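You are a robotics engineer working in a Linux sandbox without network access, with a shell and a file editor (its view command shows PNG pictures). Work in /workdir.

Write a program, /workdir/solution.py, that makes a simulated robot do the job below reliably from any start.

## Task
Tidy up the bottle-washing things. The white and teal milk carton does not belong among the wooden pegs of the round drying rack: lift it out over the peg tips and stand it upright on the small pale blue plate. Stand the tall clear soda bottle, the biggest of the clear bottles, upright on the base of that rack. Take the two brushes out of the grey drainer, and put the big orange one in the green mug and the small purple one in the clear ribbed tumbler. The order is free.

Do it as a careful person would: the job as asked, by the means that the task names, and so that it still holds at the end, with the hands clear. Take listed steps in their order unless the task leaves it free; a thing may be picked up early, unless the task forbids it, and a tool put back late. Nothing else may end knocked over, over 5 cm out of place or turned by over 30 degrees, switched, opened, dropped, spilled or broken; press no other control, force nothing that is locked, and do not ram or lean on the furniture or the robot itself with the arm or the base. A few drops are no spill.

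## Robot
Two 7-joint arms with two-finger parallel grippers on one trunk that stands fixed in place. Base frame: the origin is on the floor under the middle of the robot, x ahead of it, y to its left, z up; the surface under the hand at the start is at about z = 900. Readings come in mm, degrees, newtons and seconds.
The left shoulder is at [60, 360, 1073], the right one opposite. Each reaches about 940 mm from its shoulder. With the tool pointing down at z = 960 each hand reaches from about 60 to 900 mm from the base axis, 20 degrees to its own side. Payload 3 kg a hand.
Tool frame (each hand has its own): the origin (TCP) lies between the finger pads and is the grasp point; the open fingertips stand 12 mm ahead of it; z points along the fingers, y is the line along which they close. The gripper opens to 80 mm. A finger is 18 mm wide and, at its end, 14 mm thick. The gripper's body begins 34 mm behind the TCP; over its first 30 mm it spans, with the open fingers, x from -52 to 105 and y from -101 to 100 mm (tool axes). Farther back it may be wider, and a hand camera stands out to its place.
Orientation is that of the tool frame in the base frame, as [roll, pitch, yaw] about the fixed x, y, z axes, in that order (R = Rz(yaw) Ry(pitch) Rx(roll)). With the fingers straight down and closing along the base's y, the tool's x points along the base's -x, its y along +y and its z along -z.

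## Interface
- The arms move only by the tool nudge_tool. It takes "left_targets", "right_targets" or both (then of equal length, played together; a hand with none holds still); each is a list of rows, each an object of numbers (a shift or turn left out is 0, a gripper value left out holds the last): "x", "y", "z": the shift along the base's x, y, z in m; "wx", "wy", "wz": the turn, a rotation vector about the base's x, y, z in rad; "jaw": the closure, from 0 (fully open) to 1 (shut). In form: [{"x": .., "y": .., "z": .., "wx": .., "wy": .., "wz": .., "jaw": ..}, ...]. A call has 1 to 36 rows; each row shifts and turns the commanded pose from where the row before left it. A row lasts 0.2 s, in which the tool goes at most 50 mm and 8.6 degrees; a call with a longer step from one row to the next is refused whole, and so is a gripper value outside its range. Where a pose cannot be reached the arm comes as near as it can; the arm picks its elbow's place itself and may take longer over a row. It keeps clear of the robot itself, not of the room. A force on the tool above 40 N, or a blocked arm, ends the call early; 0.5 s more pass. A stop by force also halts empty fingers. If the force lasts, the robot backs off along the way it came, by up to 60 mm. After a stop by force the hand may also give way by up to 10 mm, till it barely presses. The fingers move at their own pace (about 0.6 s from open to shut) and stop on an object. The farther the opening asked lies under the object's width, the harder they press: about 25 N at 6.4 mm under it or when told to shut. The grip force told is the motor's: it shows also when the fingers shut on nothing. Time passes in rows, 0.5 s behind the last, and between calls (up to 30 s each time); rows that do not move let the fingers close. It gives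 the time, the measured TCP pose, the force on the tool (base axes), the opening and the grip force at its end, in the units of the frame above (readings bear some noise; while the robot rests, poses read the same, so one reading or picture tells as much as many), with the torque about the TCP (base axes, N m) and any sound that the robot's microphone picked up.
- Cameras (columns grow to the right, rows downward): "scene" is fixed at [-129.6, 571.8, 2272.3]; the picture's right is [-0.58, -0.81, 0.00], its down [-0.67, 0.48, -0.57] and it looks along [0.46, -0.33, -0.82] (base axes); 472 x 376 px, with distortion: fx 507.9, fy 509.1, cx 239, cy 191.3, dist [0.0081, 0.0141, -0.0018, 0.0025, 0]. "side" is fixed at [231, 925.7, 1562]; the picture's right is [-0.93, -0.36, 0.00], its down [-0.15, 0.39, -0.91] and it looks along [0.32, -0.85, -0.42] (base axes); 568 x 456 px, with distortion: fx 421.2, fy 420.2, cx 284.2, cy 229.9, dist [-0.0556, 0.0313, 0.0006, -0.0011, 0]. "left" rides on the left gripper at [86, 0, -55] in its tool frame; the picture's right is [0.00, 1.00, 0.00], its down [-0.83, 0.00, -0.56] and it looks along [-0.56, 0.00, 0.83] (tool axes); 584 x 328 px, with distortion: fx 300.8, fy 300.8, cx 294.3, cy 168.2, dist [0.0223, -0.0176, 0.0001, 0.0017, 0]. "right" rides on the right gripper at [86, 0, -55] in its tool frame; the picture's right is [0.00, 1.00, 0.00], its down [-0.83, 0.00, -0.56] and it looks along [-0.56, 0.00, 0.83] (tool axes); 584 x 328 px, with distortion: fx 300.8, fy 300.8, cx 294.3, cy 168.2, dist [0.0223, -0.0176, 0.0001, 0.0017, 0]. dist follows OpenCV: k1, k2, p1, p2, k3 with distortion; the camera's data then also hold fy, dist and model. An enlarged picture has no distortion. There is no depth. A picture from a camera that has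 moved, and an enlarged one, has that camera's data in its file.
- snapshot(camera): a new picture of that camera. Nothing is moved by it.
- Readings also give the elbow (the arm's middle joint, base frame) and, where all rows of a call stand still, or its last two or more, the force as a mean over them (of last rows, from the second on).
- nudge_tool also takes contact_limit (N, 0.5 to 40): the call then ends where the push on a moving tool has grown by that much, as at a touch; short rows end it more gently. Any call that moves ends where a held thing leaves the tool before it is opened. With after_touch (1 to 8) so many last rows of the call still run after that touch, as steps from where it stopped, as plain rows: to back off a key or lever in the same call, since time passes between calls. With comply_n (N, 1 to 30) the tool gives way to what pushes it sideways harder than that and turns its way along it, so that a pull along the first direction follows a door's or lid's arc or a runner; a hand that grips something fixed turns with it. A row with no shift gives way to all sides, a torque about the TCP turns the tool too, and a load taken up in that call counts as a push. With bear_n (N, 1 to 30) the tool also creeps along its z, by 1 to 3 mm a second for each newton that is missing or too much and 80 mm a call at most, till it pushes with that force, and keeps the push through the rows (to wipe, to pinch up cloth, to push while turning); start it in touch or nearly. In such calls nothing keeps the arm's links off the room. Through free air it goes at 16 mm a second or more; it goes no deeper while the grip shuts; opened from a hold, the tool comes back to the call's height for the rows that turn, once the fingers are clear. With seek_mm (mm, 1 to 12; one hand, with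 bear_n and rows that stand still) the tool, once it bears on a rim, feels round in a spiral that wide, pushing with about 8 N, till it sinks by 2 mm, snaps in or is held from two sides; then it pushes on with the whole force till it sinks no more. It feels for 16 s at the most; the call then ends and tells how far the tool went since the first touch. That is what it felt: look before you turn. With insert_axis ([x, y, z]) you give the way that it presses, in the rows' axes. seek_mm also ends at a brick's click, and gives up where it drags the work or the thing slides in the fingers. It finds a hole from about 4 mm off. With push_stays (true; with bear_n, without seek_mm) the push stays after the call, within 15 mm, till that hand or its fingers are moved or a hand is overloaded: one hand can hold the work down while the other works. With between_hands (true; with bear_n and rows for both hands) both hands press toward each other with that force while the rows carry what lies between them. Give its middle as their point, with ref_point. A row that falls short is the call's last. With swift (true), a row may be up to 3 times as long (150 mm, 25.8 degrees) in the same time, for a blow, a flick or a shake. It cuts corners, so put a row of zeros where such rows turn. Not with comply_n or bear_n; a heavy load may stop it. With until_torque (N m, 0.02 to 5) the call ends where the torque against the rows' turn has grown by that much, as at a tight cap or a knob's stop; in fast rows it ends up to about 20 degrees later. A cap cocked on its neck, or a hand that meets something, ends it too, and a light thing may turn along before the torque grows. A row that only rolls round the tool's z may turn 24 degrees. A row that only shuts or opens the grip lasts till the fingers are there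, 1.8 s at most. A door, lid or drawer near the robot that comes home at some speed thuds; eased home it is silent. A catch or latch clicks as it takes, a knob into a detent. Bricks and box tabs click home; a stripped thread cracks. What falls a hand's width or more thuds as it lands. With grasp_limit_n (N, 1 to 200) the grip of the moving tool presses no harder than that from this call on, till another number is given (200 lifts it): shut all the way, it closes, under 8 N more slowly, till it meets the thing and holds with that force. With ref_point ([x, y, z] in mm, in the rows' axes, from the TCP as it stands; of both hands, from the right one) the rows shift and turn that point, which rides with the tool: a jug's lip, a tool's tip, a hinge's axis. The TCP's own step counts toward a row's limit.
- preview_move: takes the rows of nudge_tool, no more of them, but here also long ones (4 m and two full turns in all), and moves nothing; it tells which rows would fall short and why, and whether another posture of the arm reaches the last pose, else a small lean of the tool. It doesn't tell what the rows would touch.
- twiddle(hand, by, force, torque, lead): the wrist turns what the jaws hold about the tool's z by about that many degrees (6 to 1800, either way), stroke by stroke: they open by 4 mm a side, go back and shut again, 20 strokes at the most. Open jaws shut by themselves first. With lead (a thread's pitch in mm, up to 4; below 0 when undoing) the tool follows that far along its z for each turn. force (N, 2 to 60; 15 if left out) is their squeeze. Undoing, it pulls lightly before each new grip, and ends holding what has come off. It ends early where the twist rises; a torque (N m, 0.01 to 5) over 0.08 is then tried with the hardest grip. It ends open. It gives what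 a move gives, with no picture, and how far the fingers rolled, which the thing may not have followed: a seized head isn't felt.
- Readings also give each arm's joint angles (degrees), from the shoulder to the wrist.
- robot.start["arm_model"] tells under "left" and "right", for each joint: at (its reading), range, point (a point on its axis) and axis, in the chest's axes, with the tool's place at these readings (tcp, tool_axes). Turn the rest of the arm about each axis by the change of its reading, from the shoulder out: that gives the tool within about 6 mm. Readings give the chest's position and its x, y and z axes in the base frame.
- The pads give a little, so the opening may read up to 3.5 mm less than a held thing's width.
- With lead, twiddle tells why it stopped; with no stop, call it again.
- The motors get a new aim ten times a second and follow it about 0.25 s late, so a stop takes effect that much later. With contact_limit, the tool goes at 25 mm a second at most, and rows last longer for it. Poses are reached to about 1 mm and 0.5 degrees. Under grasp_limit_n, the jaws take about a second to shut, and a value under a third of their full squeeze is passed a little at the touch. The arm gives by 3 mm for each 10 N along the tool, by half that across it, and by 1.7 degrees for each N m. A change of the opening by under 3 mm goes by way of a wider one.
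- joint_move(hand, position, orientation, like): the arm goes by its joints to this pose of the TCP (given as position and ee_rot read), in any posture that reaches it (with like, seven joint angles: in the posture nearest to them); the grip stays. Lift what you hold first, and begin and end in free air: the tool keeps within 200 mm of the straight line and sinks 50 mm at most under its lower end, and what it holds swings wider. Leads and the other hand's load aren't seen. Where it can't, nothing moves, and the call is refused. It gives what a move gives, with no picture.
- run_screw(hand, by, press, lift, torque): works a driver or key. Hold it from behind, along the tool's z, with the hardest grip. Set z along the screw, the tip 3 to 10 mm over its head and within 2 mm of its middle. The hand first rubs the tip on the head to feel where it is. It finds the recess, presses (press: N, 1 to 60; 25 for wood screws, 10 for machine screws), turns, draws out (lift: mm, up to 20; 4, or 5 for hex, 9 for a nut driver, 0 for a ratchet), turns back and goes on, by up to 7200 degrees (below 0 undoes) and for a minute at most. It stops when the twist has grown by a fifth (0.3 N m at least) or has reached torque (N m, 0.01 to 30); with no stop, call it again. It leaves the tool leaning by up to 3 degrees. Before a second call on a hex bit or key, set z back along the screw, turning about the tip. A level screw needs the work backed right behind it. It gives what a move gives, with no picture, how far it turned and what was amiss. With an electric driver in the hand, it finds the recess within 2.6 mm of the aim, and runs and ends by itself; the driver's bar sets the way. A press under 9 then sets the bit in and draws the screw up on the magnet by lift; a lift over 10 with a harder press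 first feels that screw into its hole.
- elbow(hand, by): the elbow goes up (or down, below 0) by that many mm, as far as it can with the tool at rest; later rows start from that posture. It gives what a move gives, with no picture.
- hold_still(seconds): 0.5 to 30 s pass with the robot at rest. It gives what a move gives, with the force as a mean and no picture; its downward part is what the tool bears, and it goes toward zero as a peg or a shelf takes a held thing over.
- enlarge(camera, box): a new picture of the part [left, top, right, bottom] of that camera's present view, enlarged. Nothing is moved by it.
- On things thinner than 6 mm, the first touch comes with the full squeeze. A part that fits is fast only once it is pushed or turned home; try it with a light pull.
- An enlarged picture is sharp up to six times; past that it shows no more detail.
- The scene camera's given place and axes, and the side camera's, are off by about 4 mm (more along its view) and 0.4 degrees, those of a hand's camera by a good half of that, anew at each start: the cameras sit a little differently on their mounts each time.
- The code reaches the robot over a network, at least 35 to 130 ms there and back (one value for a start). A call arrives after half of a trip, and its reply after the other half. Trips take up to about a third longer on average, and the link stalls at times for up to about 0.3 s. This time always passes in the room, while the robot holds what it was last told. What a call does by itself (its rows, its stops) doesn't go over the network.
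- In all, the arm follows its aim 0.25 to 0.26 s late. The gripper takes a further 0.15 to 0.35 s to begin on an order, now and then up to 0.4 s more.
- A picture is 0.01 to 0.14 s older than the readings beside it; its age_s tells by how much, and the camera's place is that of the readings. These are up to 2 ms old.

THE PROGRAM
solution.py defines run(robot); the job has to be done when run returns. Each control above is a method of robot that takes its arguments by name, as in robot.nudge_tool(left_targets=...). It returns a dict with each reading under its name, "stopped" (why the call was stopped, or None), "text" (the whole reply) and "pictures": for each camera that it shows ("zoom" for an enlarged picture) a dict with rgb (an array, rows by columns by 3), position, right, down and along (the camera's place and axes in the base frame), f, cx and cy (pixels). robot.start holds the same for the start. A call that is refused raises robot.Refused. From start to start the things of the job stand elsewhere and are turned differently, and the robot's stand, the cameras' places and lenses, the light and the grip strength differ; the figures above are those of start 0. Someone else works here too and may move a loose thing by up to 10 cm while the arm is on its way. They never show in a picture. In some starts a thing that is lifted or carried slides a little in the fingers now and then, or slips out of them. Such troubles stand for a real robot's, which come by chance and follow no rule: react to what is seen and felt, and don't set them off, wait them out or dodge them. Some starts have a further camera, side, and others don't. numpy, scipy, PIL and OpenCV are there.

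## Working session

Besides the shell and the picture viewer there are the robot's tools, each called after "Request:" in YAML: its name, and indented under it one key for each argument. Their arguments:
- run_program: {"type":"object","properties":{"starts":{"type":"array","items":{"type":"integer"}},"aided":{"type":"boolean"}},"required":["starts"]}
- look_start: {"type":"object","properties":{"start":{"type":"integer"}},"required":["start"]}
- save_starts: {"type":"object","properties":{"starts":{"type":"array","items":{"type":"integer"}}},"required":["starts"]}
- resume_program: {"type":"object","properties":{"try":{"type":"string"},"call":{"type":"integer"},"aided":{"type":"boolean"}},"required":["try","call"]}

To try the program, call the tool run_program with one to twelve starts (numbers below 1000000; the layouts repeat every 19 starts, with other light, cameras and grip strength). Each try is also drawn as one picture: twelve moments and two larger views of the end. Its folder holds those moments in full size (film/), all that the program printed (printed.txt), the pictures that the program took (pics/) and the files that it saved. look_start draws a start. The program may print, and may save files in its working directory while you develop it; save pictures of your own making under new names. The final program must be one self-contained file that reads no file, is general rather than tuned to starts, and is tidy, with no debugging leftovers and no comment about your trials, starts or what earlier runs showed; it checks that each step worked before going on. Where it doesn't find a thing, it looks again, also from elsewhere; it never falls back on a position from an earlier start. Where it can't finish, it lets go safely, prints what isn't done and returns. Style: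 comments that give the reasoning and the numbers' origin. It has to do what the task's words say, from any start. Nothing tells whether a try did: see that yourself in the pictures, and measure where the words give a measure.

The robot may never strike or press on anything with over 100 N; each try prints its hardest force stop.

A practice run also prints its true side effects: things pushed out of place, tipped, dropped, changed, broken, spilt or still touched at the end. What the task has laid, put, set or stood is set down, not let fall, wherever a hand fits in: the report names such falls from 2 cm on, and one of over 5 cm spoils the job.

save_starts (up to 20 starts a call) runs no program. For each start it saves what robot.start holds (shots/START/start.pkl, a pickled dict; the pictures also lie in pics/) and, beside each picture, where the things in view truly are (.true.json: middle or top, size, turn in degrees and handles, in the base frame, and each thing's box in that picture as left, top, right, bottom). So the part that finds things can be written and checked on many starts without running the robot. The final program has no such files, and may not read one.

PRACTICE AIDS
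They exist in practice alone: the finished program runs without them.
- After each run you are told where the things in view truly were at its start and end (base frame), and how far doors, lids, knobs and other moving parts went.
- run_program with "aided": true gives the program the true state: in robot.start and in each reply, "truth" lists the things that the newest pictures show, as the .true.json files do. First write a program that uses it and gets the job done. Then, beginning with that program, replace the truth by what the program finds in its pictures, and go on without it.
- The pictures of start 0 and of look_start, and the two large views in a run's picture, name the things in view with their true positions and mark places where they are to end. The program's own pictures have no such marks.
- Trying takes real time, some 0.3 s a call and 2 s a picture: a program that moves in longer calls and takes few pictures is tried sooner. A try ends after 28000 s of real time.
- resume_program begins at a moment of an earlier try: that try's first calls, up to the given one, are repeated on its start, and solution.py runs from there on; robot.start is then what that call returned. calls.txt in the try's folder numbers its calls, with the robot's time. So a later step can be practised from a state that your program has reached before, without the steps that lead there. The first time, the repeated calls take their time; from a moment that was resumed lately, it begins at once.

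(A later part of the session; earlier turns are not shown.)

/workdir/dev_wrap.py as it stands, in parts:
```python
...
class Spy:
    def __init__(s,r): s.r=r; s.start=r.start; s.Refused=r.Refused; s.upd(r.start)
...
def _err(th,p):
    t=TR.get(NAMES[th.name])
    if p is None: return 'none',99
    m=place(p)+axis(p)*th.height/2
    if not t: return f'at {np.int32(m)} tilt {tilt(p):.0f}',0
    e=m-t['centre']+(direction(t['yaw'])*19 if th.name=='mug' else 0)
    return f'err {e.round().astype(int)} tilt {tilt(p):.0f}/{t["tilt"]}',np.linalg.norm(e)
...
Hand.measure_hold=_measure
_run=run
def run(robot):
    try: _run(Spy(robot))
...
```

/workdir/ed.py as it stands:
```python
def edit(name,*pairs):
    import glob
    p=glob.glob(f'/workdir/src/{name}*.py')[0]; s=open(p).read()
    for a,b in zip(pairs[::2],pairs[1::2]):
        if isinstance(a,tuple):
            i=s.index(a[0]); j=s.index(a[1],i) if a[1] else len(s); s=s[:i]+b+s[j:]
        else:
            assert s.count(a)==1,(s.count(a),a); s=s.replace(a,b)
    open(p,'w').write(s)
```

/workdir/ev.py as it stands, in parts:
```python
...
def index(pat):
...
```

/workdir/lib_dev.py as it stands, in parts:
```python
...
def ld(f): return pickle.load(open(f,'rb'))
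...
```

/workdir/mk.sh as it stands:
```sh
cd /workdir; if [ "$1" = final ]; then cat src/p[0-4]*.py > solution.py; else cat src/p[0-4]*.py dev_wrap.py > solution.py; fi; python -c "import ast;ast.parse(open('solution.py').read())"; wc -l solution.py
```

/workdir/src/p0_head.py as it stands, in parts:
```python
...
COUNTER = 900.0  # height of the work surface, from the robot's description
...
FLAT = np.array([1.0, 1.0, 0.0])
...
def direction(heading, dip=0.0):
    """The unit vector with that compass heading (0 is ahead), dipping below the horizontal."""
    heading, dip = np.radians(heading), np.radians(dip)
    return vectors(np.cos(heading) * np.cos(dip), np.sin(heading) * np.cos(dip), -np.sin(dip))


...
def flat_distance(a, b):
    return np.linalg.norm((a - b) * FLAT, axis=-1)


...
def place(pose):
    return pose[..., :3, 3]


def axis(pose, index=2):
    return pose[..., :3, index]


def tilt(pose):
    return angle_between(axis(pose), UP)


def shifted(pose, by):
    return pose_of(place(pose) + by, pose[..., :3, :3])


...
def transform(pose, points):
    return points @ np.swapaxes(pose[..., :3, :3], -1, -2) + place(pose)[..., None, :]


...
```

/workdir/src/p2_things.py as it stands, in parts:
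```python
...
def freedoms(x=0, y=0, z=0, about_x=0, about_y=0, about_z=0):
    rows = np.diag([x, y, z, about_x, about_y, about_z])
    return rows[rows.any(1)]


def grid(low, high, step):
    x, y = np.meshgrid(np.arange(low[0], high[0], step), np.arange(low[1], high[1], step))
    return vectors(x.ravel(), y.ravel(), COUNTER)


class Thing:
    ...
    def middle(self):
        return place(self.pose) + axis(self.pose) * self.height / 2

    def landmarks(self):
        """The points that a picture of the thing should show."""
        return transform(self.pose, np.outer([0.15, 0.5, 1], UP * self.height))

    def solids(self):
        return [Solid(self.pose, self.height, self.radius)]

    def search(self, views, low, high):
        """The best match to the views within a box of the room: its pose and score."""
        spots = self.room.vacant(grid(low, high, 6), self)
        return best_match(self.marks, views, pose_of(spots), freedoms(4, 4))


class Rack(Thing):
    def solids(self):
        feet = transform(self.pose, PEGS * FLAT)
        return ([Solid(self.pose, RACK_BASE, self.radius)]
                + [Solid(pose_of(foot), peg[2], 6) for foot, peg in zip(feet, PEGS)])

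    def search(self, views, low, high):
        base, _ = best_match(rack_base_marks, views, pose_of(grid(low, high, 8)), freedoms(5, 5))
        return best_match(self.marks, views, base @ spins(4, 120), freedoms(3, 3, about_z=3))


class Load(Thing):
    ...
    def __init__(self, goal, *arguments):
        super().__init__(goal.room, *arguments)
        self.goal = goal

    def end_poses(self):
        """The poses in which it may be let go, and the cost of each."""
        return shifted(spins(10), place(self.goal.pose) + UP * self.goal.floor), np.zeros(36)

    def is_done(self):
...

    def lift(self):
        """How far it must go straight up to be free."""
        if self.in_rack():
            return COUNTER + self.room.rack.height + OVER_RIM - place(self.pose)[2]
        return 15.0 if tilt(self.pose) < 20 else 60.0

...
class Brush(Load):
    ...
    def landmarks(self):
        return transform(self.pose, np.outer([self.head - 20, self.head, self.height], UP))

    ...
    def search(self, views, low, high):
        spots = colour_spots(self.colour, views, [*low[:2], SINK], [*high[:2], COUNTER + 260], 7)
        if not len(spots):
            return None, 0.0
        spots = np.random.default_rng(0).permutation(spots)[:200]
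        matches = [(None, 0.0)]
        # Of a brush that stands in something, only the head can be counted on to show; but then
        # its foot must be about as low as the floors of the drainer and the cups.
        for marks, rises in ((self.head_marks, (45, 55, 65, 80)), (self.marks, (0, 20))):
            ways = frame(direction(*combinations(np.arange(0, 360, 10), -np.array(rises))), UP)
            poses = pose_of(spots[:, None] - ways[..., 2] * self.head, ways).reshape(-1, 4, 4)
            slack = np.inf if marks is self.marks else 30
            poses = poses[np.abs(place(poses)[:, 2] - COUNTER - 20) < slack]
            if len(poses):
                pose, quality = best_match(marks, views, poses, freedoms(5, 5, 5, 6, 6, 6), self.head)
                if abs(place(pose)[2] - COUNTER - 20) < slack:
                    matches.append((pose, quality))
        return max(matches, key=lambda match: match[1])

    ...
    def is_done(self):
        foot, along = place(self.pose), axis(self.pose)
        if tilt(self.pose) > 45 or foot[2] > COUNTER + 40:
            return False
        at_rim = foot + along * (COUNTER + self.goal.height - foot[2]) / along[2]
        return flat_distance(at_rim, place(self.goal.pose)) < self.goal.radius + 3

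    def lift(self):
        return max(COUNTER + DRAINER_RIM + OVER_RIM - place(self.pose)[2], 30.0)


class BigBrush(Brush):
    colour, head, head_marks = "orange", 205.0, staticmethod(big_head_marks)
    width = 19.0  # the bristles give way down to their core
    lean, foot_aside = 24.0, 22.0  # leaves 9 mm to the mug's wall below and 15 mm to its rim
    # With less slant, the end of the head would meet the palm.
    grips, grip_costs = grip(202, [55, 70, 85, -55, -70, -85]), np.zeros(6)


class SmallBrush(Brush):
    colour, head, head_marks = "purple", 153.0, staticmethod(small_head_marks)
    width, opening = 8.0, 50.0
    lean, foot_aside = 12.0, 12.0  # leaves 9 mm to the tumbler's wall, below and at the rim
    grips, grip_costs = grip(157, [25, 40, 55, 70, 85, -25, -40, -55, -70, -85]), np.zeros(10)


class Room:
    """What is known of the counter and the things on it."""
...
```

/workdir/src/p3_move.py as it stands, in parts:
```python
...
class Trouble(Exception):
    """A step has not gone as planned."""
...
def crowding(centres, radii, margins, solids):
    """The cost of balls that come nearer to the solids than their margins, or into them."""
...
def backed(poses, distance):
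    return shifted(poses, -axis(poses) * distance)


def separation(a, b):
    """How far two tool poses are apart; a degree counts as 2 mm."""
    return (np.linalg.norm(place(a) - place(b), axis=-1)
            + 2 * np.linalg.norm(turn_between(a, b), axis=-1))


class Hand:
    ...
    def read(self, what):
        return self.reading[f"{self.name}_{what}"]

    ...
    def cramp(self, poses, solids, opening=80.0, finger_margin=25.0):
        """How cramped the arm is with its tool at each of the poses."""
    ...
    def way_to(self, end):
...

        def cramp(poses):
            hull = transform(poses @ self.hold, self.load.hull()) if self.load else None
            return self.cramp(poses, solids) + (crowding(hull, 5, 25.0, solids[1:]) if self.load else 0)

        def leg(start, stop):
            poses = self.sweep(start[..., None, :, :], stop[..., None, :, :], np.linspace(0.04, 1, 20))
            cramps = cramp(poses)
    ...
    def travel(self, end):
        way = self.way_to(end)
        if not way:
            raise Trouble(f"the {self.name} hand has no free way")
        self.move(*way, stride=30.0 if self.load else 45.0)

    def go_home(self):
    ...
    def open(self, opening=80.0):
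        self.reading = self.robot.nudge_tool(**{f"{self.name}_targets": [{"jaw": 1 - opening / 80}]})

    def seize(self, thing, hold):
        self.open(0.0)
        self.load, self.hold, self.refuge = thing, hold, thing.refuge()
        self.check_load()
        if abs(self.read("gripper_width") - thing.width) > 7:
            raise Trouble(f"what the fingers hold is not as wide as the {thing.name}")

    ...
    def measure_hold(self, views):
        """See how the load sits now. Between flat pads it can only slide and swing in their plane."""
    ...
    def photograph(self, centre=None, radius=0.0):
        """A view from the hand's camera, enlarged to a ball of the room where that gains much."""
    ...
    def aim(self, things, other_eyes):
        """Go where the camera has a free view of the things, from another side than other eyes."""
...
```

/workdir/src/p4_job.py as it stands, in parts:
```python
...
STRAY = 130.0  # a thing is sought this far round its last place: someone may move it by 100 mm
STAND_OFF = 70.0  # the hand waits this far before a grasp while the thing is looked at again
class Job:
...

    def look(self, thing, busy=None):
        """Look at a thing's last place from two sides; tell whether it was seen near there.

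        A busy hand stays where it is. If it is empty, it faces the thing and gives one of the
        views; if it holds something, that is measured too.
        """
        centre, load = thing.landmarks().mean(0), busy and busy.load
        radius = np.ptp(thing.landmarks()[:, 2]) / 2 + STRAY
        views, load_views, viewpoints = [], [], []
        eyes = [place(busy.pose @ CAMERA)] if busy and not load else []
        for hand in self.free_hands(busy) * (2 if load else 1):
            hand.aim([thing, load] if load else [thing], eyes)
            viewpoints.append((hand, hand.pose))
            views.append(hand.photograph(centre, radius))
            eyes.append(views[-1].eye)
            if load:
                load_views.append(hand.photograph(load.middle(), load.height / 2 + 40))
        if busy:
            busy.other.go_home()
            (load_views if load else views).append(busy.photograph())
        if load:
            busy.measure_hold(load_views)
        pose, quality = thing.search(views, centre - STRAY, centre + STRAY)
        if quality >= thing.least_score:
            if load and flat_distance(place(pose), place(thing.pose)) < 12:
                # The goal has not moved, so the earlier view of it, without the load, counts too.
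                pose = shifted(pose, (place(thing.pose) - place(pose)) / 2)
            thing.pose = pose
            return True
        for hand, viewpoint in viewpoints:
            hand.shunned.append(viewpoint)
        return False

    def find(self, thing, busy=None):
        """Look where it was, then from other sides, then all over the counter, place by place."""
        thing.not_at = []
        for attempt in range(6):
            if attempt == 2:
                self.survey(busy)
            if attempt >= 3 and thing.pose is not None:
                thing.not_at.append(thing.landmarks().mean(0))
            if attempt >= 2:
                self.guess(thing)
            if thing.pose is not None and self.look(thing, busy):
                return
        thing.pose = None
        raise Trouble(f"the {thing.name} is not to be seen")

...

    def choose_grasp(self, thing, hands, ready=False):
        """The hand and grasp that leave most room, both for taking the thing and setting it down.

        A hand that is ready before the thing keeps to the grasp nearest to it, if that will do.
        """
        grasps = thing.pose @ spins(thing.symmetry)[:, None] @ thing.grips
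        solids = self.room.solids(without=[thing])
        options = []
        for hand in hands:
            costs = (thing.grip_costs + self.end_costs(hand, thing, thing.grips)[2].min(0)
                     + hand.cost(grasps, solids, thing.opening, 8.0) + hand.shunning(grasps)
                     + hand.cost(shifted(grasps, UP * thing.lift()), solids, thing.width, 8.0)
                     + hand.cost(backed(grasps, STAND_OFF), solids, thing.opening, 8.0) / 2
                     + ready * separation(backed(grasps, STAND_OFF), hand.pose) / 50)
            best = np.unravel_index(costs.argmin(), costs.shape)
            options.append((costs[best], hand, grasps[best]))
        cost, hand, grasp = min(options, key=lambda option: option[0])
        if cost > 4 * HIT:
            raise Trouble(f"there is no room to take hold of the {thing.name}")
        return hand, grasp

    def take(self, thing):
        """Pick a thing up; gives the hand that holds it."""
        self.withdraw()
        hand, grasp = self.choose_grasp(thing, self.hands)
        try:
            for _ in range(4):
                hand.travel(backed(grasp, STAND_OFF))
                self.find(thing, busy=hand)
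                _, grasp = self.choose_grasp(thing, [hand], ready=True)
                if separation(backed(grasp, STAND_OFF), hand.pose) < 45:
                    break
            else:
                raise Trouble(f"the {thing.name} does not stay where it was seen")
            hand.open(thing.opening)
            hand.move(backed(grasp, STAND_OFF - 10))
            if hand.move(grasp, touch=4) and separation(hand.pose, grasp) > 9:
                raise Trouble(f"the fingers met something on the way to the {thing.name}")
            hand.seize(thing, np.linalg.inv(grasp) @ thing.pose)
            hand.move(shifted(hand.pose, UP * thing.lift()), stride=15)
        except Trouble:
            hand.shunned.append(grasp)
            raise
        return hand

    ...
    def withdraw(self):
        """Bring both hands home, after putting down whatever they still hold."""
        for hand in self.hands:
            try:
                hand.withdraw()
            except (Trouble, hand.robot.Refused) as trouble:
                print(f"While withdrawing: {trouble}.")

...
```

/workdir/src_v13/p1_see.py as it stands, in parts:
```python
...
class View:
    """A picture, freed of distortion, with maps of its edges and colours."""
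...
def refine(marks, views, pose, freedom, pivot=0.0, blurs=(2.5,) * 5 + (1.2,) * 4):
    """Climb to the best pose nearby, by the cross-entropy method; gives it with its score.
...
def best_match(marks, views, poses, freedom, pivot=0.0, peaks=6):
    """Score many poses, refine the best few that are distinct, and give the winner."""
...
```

View /workdir/v/m.png

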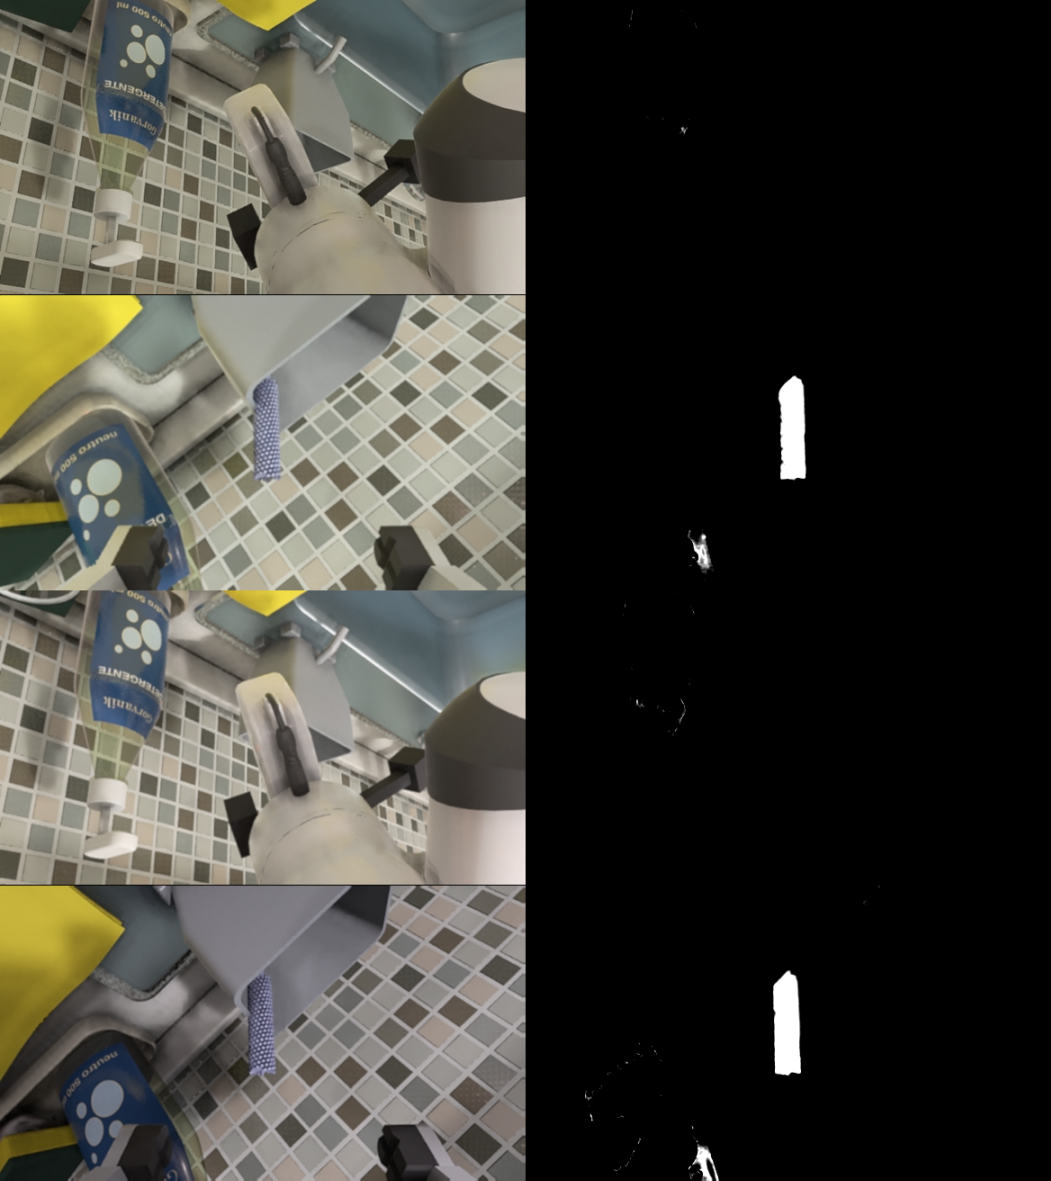

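```bash
cd /workdir && cat ev.py; cat > ev_conf.py <<'E'
import sys,glob,os
from lib_dev import ld
exec(''.join(open(f).read() for f in sorted(glob.glob('/workdir/src/p[0-3]*.py'))))
NAMES={'milk carton':'milk carton','soda bottle':'soda bottle','orange brush':'bottle brush','purple brush':'teat brush'}
R={}
for run in sorted(glob.glob('runs/'+sys.argv[1])):
    prev=None
    for f in sorted(glob.glob(run+'/s[0-9]*.pkl')):
        d=ld(f)
        if prev and d['kind']=='look' and prev['kind']=='look' and d['name']==prev['name'] and d['name'] in NAMES and 'dist' in d['pics'][-1] and prev['pose'] is not None and np.linalg.norm(np.array(prev['pics'][-1]['position'])-d['pics'][-1]['position'])>60:
            room=Room(); room.wall=d['wall']
            for t in room.things: t.pose=d['known'][t.name]
            th=[t for t in room.things if t.name==d['name']][0]
            views=[View(p,p.get('white')) for p in prev['pics']+d['pics'][-1:]]
            c=th.landmarks().mean(0)
            pose,q=th.search(views,c-60,c+60)
            marks=getattr(th,'head_marks',th.marks)
            own=lambda p: refine(marks,views[-1:],p,freedoms(1,1,1),blurs=(2.5,1.2))[1]
            t=d['truth'][NAMES[th.name]]
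            err=lambda p: (place(p)+axis(p)*th.height/2-t['centre']).round().astype(int) if p is not None else None
            fs=[max(own(shifted(pose,direction(h)*r)) for h in range(0,360,45)) for r in (10,20,50)]
            R.setdefault(th.name,[]).append(f"{f[5:]:24} q {q:.2f} own {own(pose):.2f} moved {np.round(fs,2)} err3 {err(pose)} old2 {err(prev['pose'])} obs {err(d['pose'])}")
        prev=d
for k,v in R.items(): print(k); print('\n'.join(v))
E
python ev_conf.py '014_*'
```

```text
import sys,glob,time,os
os.environ['OMP_NUM_THREADS']=os.environ['OPENBLAS_NUM_THREADS']='1'
from multiprocessing import Pool
from lib_dev import ld,mont
exec(''.join(open(f).read() for f in sorted(glob.glob('/workdir/src/p[0-3]*.py'))))
cv2.setNumThreads(1)
if os.environ.get('X'): exec(open(os.environ['X']).read())
NAMES={'drying rack':'bottle drying rack','plate':'dessert plate','mug':'green plastic mug','tumbler':'ribbed tumbler','milk carton':'milk carton','soda bottle':'soda bottle','orange brush':'bottle brush','purple brush':'teat brush'}
def index(pat):
    out=[]
    for f in sorted(glob.glob(f'/workdir/runs/{pat}/printed.txt')):
        for l in open(f):
            w=l.split()
            if w and w[0] in('look','hold','guess') and w[1].isdigit():
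                p=f[:-11]+'s%02d.pkl'%int(w[1])
                if os.path.exists(p): out.append((p,w[0],l))
    return out
class FH(Hand):
    pose=None
    def __init__(s): pass
import re,functools
@functools.lru_cache(None)
def info(r):
    if os.path.exists(r+'/s06.pkl'): W=[View(p).white for p in ld(r+'/s06.pkl')['pics'][:2]]
    else: W=[None,None]
    M=[(m[0]=='r',*map(float,m[1].split())) for m in re.findall(r' [nj] ([lr]) t\d+ \[([^]]*)\]',open(r+'/printed.txt').read())]
    return W,np.array(M)
def views(f,d):
    W,M=info(os.path.dirname(f))
    return [View(p,p['white'] if 'white' in p else W[int(M[np.abs(np.linalg.norm(M[:,1:]-p['position'],axis=1)-102).argmin(),0])]) for p in d['pics']]
def one(f):
    d=ld(f); room=Room(); th=[t for t in room.things if t.name==d['name']][0]; V=views(f,d)
    if d['kind']=='hold':
        h=FH(); h.pose=d['tool']; h.hold=d['hold']; h.load=th; th.pose=h.pose@h.hold; h.measure_hold(V); p=h.pose@h.hold; q=score(th.marks,V,p[None],1.2)[0]
    else:
        room.wall=d['wall']
        for t in room.things: t.pose=d['known'].get(t.name)
        p,q=th.search(V,d['low'],d['high'])
    t=d['truth'].get(NAMES[th.name])
    if p is None: return f,0,np.ones(3)*99,0,0
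    if t is None: return f,q,place(p)-place(d['pose']),angle_between(axis(p),axis(d['pose'])),0
    e=place(p)+axis(p)*th.height/2-t['centre']+(direction(t['yaw'])*19 if th.name=='mug' else 0)
    a=tilt(p)-t['tilt']
    if th.name=='milk carton' and d['kind']!='hold': a=(heading_of(axis(p,0))-t['yaw']+90)%180-90
    return f,q,e,a,min(score(getattr(th,'head_marks',th.marks),[v],p[None],1.2)[0] for v in V)
if __name__=='__main__':
    I=index(sys.argv[1])
    with Pool(2) as P:
        for sel in sys.argv[2:]:
            kind,name=sel.split(':')
            R=P.map(one,[p for p,k,l in I if k==kind and name in l])
            if not R: continue
            E=np.array([r[2] for r in R]); n=np.linalg.norm(E,axis=1); Q=np.array([r[1] for r in R]); A=np.array([r[3] for r in R]); ok=n<25; M=np.array([r[4] for r in R])
            print(sel,len(R),'q min/med %.2f %.2f'%(Q[ok].min(),np.median(Q[ok])),'worst view %.2f'%M[ok].min(),'bias',E[ok].mean(0).round(1),'err med/90/max',np.percentile(n[ok],[50,90,100]).round(1),'ang',A[ok].mean().round(1),np.abs(A[ok]).max().round(1))
            bad=[r for r,x in zip(R,n) if x>float(os.environ.get('T',25))]
            if bad: print('   ',*[f"{r[0][14:-4].replace('/s',':')} q{r[1]:.2f}/{r[4]:.2f} {np.int32(r[2])};" for r in bad[:8]])
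orange brush
014_start17/s11.pkl      q 0.63 own 0.73 moved [0.64 0.49 0.26] err3 [ 9 -4 -5] old2 [10 -3 -5] obs [ 6 -4 -3]
014_start19/s11.pkl      q 0.62 own 0.72 moved [0.69 0.49 0.29] err3 [ 8 -4 -4] old2 [12 -5 -4] obs [ 4 -2 -4]
014_start2/s11.pkl       q 0.62 own 0.69 moved [0.64 0.48 0.27] err3 [ 8  0 -2] old2 [10  1 -5] obs [14 -4 -3]
014_start20/s11.pkl      q 0.58 own 0.65 moved [0.69 0.5  0.27] err3 [12 -1 -2] old2 [14  0 -4] obs [ 8 -6 -1]
014_start23/s11.pkl      q 0.62 own 0.74 moved [0.68 0.52 0.32] err3 [ 8 -5 -3] old2 [13 -1 -1] obs [ 2 -2  0]
014_start24/s11.pkl      q 0.60 own 0.71 moved [0.63 0.49 0.24] err3 [ 9 -3 -3] old2 [5 5 3] obs [10 -5 -4]
014_start25/s11.pkl      q 0.59 own 0.68 moved [0.66 0.5  0.32] err3 [6 2 3] old2 [12  7  3] obs [11 -1  2]
014_start26/s11.pkl      q 0.60 own 0.74 moved [0.66 0.5  0.3 ] err3 [-1 -1 -1] old2 [12  1 -1] obs [ 3 -4 -3]
014_start27/s11.pkl      q 0.59 own 0.64 moved [0.63 0.57 0.31] err3 [ 9  3 -1] old2 [ 9  2 -1] obs [10 -3 -3]
014_start31/s11.pkl      q 0.60 own 0.63 moved [0.59 0.48 0.3 ] err3 [13 -4 -1] old2 [17 -1 -1] obs [ 1 -3  3]
014_start37/s11.pkl      q 0.61 own 0.68 moved [0.66 0.49 0.26] err3 [ 6 -4  0] old2 [ 6 -4  1] obs [ 8 -4 -2]
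014_start9/s11.pkl       q 0.56 own 0.65 moved [0.6 0.5 0.3] err3 [ 9 -1  4] old2 [8 0 2] obs [ 7 -4  1]
014_start9/s18.pkl       q 0.56 own 0.54 moved [0.42 0.29 0.16] err3 [ 1 -2  5] old2 [  1 -10  20] obs [ 1 -4  7]
purple brush
014_start17/s18.pkl      q 0.74 own 0.76 moved [0.64 0.61 0.11] err3 [ 3 -2  0] old2 [ 3 -1  0] obs [ 4 -1 -1]
014_start19/s18.pkl      q 0.76 own 0.79 moved [0.74 0.65 0.22] err3 [-1 -1  1] old2 [-2 -2  2] obs [-2 -2  0]
014_start2/s18.pkl       q 0.69 own 0.72 moved [0.71 0.62 0.22] err3 [4 1 2] old2 [1 2 0] obs None
014_start20/s18.pkl      q 0.72 own 0.75 moved [0.66 0.58 0.13] err3 [3 0 3] old2 [3 1 1] obs [ 0 -2  3]
014_start23/s18.pkl      q 0.75 own 0.76 moved [0.7  0.48 0.12] err3 [-1 -1  2] old2 [ 0 -2  2] obs None
014_start24/s18.pkl      q 0.66 own 0.71 moved [0.66 0.6  0.4 ] err3 [4 0 2] old2 [5 3 1] obs [-1  5 -5]
014_start25/s18.pkl      q 0.71 own 0.76 moved [0.76 0.4  0.09] err3 [2 2 8] old2 [-1  5  6] obs None
014_start26/s18.pkl      q 0.71 own 0.75 moved [0.72 0.32 0.13] err3 [-3 -2  2] old2 [-2 -4  2] obs None
014_start27/s18.pkl      q 0.68 own 0.73 moved [0.69 0.54 0.11] err3 [-3  0  2] old2 [-7 -1  3] obs None
014_start31/s18.pkl      q 0.69 own 0.72 moved [0.7  0.37 0.1 ] err3 [ 1 -1  5] old2 [7 0 5] obs [-1 -2  5]
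014_start37/s18.pkl      q 0.75 own 0.76 moved [0.71 0.53 0.08] err3 [-6 -1  6] old2 [-5 -1  6] obs [-7 -2  5]
014_start9/s24.pkl       q 0.63 own 0.76 moved [0.77 0.38 0.12] err3 [ 2 -1  7] old2 [5 2 6] obs [-2 -1  6]
milk carton
014_start17/s25.pkl      q 0.66 own 0.78 moved [0.54 0.4  0.17] err3 [-1  1  0] old2 [-4 -3  0] obs [0 1 0]
014_start19/s25.pkl      q 0.67 own 0.88 moved [0.56 0.46 0.12] err3 [-1  1  0] old2 [-5 -2  0] obs [-2  1  0]
014_start2/s28.pkl       q 0.65 own 0.81 moved [0.55 0.38 0.19] err3 [1 1 0] old2 [-3 -2  0] obs [2 1 0]
014_start20/s25.pkl      q 0.76 own 0.82 moved [0.6  0.4  0.13] err3 [1 0 0] old2 [ 1 -1  0] obs [1 0 0]
014_start23/s28.pkl      q 0.66 own 0.86 moved [0.52 0.36 0.07] err3 [-1 -1  0] old2 [-1 -2  0] obs [-1  0  0]
014_start24/s25.pkl      q 0.62 own 0.65 moved [0.56 0.43 0.24] err3 [-5  1  0] old2 [-5  1  0] obs [-1  3  0]
014_start25/s28.pkl      q 0.68 own 0.82 moved [0.72 0.5  0.18] err3 [3 2 0] old2 [2 2 0] obs [4 1 0]
014_start26/s28.pkl      q 0.62 own 0.78 moved [0.58 0.48 0.21] err3 [-3  1  0] old2 [ 0 -2  0] obs [-2  3  0]
014_start27/s28.pkl      q 0.69 own 0.80 moved [0.67 0.52 0.21] err3 [-2  2  0] old2 [-4  1  0] obs [-1  4  0]
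014_start31/s25.pkl      q 0.72 own 0.79 moved [0.56 0.39 0.12] err3 [ 1 -1  0] old2 [ 1 -2  0] obs [1 0 0]
014_start37/s25.pkl      q 0.72 own 0.83 moved [0.65 0.49 0.24] err3 [-2  0  0] old2 [-2  0  0] obs [-2  1  0]
014_start37/s28.pkl      q 0.73 own 0.78 moved [0.64 0.43 0.16] err3 [-1 -1  0] old2 [-2  0  0] obs [-1 -1  0]
014_start9/s31.pkl       q 0.61 own 0.78 moved [0.58 0.49 0.16] err3 [-1  2  0] old2 [-1  0  0] obs [1 2 0]
soda bottle
014_start17/s32.pkl      q 0.52 own 0.58 moved [0.41 0.33 0.1 ] err3 [-3  0  0] old2 [-2  0  0] obs [-3  0  0]
014_start19/s32.pkl      q 0.58 own 0.80 moved [0.49 0.28 0.16] err3 [-2 -1  0] old2 [-3 -1  0] obs [-3  0  0]
014_start2/s35.pkl       q 0.63 own 0.73 moved [0.53 0.3  0.15] err3 [1 0 0] old2 [1 0 0] obs [1 1 0]
014_start20/s32.pkl      q 0.60 own 0.57 moved [0.56 0.4  0.22] err3 [ 1 -2  0] old2 [ 2 -2  0] obs [ 2 -2  0]
014_start23/s35.pkl      q 0.57 own 0.57 moved [0.31 0.19 0.22] err3 [-1 -2  0] old2 [ 0 -2  0] obs [-2 -2  0]
014_start24/s32.pkl      q 0.51 own 0.73 moved [0.56 0.29 0.14] err3 [-2  0  0] old2 [-2  0  0] obs [-1  0  0]
014_start25/s35.pkl      q 0.55 own 0.75 moved [0.48 0.28 0.15] err3 [3 3 0] old2 [2 4 0] obs [4 2 0]
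014_start26/s35.pkl      q 0.56 own 0.58 moved [0.4  0.25 0.09] err3 [-2 -2  0] old2 [-1 -2  0] obs [-3 -1  0]
014_start26/s38.pkl      q 0.56 own 0.75 moved [0.49 0.31 0.12] err3 [ 0 -2  0] old2 [ 0 -1  0] obs [ 0 -1  0]
014_start27/s35.pkl      q 0.64 own 0.76 moved [0.72 0.33 0.16] err3 [0 2 0] old2 [0 2 0] obs [1 2 0]
014_start31/s32.pkl      q 0.54 own 0.52 moved [0.58 0.48 0.22] err3 [ 1 -1  0] old2 [ 1 -1  0] obs [ 0 -2  0]
014_start37/s35.pkl      q 0.62 own 0.80 moved [0.5  0.28 0.14] err3 [-2  0  0] old2 [-2  0  0] obs [-2  1  0]
014_start9/s38.pkl       q 0.52 own 0.81 moved [0.47 0.33 0.19] err3 [0 2 0] old2 [0 2 0] obs [1 2 0]
```

```bash
cd /workdir && python - <<'E'
s=open('ev_conf.py').read()
i=s.index("            c=th.landmarks"); j=s.index("        prev=d")
s=s[:i]+'''            marks=getattr(th,'head_marks',th.marks); old=th.pose
            pose,q=best_match(marks,views[-1:],shifted(old,grid([-40,-40],[41,41],4)*FLAT),freedoms(3,3),peaks=2)
            t=d['truth'][NAMES[th.name]]
            err=lambda p: (place(p)+axis(p)*th.height/2-t['centre'])[:2]
            R.setdefault(th.name,[]).append([q,*(place(pose)-place(old))[:2],*[np.linalg.norm(x) for x in (err(old),err(pose),(err(old)+err(pose))/2,err(d['pose']) if d['pose'] is not None else 0)]])
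'''+s[j:s.index('for k,v in R')]+'''
np.set_printoptions(precision=2,suppress=True,linewidth=160)
for k,v in R.items():
    v=np.array(v); print(k,len(v),'q min',v[:,0].min().round(2),'shift',np.sort(np.hypot(v[:,1],v[:,2]))[-6:].round(1),'mean',v[:,1:3].mean(0),'old/own/avg/obs mean',v[:,3:].mean(0),'max',v[:,3:].max(0))
'''
open('ev_conf.py','w').write(s)
E
python ev_conf.py '01[234]_*'
```

```text
orange brush 29 q min 0.43 shift [6.2 6.8 7.  7.4 8.1 9.2] mean [-0.36 -1.66] old/own/avg/obs mean [10.25 10.1  10.01  9.68] max [18.65 20.33 17.91 17.79]
purple brush 25 q min 0.2 shift [ 6.6  6.7  7.2  8.1  8.9 12.5] mean [-1.54  0.55] old/own/avg/obs mean [6.07 7.66 6.45 5.75] max [60.77 58.99 59.56 60.77]
milk carton 29 q min 0.57 shift [5.  5.  5.5 5.6 5.6 6.2] mean [1.23 1.37] old/own/avg/obs mean [3.24 2.74 2.51 2.52] max [ 7.62  6.82  5.46 11.44]
soda bottle 25 q min 0.48 shift [3.  3.1 4.1 4.9 6.  7.9] mean [ 0.08 -0.11] old/own/avg/obs mean [2.05 2.91 2.26 2.42] max [4.49 8.84 5.2  4.4 ]
```

```bash
cd /workdir && cat > e2.py <<'E'
from ed import edit
edit('p2',
'''        super().__init__(goal.room, *arguments)
        self.goal = goal
''','''        super().__init__(goal.room, *arguments)
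        self.goal = goal

    def top_marks(self, eye):
        """The marks of the part that is sure to show."""
        return self.marks(eye)
''',
'((self.head_marks, (45','((self.top_marks, (45',
'colour, head, head_marks = "orange"','colour, head, top_marks = "orange"',
'colour, head, head_marks = "purple"','colour, head, top_marks = "purple"',
('''        foot, along = place(self.pose), axis(self.pose)
''','''    def lift(self):
        return max'''),
'''        """It is in the cup if its handle points down through the cup's mouth. The head alone
        gives that line to about 10 mm."""
        if tilt(self.pose) > 55:
            return False
        foot, along = place(self.pose), axis(self.pose)
        at_rim = foot + along * (COUNTER + self.goal.height - foot[2]) / along[2]
        return flat_distance(at_rim, place(self.goal.pose)) < self.goal.radius + 10

''')
edit('p3',
'''    def seize(self, thing, hold):''',
'''    def confirm(self, thing):
        """Just before a grasp, make sure from close by that the thing has not been moved."""
        nearby = shifted(thing.pose, grid([-40, -40], [41, 41], 4) * FLAT)
        pose, quality = best_match(thing.top_marks, [self.photograph()], nearby, freedoms(3, 3))
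        off = place(pose) - place(thing.pose)
        if quality < thing.least_score or np.linalg.norm(off) > 15:
            raise Trouble(f"the {thing.name} is no longer where it was seen")
        thing.pose = shifted(thing.pose, off / 2)  # each estimate is good to about 3 mm

    def seize(self, thing, hold):''',
'''        def cramp(poses):
            hull = transform(poses @ self.hold, self.load.hull()) if self.load else None
            return self.cramp(poses, solids) + (crowding(hull, 5, 25.0, solids[1:]) if self.load else 0)
''','''        def cramp(poses):
            cost = self.cramp(poses, solids)
            if self.load:  # which may skim the counter, the first of the solids
                cost += crowding(transform(poses @ self.hold, self.load.hull()), 5, 25.0, solids[1:])
            return cost
''')
edit('p4',
('''    def look(self, thing, busy=None):''','''    def find('''),
'''    def look(self, thing, busy=None):
        """Look at a thing's last place from two sides; tell whether it was seen near there.

        A busy hand, which holds a load over the thing, stays there, and its hold is measured too.
        """
        centre = thing.landmarks().mean(0)
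        radius = np.ptp(thing.landmarks()[:, 2]) / 2 + STRAY
        views, load_views, viewpoints = [], [], []
        for hand in [busy.other] * 2 if busy else self.hands:
            hand.aim([thing, busy.load] if busy else [thing], [view.eye for view in views])
            viewpoints.append((hand, hand.pose))
            views.append(hand.photograph(centre, radius))
            if busy:
                load_views.append(hand.photograph(busy.load.middle(), busy.load.height / 2 + 40))
        if busy:
            busy.other.go_home()
            busy.measure_hold(load_views + [busy.photograph()])
        pose, quality = thing.search(views, centre - STRAY, centre + STRAY)
        if quality < thing.least_score:
            for hand, viewpoint in viewpoints:
                hand.shunned.append(viewpoint)
            return False
        if busy and flat_distance(place(pose), place(thing.pose)) < 12:
            # The goal has not moved, so the earlier view of it, without the load, counts too.
            pose = shifted(pose, (place(thing.pose) - place(pose)) / 2)
        thing.pose = pose
        return True

''',
('''            for _ in range(4):
                hand.travel(backed''','''            hand.open(thing.opening)'''),
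'''            hand.travel(backed(grasp, STAND_OFF))
            hand.confirm(thing)
            grasp = thing.pose @ np.linalg.inv(hold)
''',
'''        hand, grasp = self.choose_grasp(thing, self.hands)
''','''        hand, grasp = self.choose_grasp(thing)
        hold = np.linalg.inv(grasp) @ thing.pose
''',
'hand.seize(thing, np.linalg.inv(grasp) @ thing.pose)','hand.seize(thing, hold)',
('''    def choose_grasp(self''','''        grasps = thing.pose'''),
'''    def choose_grasp(self, thing):
        """The hand and grasp that leave most room, both for taking a thing and setting it down."""
''',
'for hand in hands:','for hand in self.hands:',
''' / 2
                     + ready * separation(backed(grasps, STAND_OFF), hand.pose) / 50)''',' / 2)')
E
python e2.py && python - <<'E'
s=open('/workdir/dev_wrap.py').read()
s=s.replace("_run=run\n","""_cf=Hand.confirm
def _confirm(s,th):
    p=th.pose
    try: _cf(s,th)
    finally: print('  confirm',th.name,'%.2f'%LAST[0],_err(th,p)[0],'->',_err(th,th.pose)[0])
Hand.confirm=_confirm
_run=run
""")
open('/workdir/dev_wrap.py','w').write(s)
s=open('/workdir/ev.py').read().replace("getattr(th,'head_marks',th.marks)","getattr(th,'top_marks',th.marks)")
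open('/workdir/ev.py','w').write(s)
E
sh mk.sh
```

```text
1350 solution.py
```

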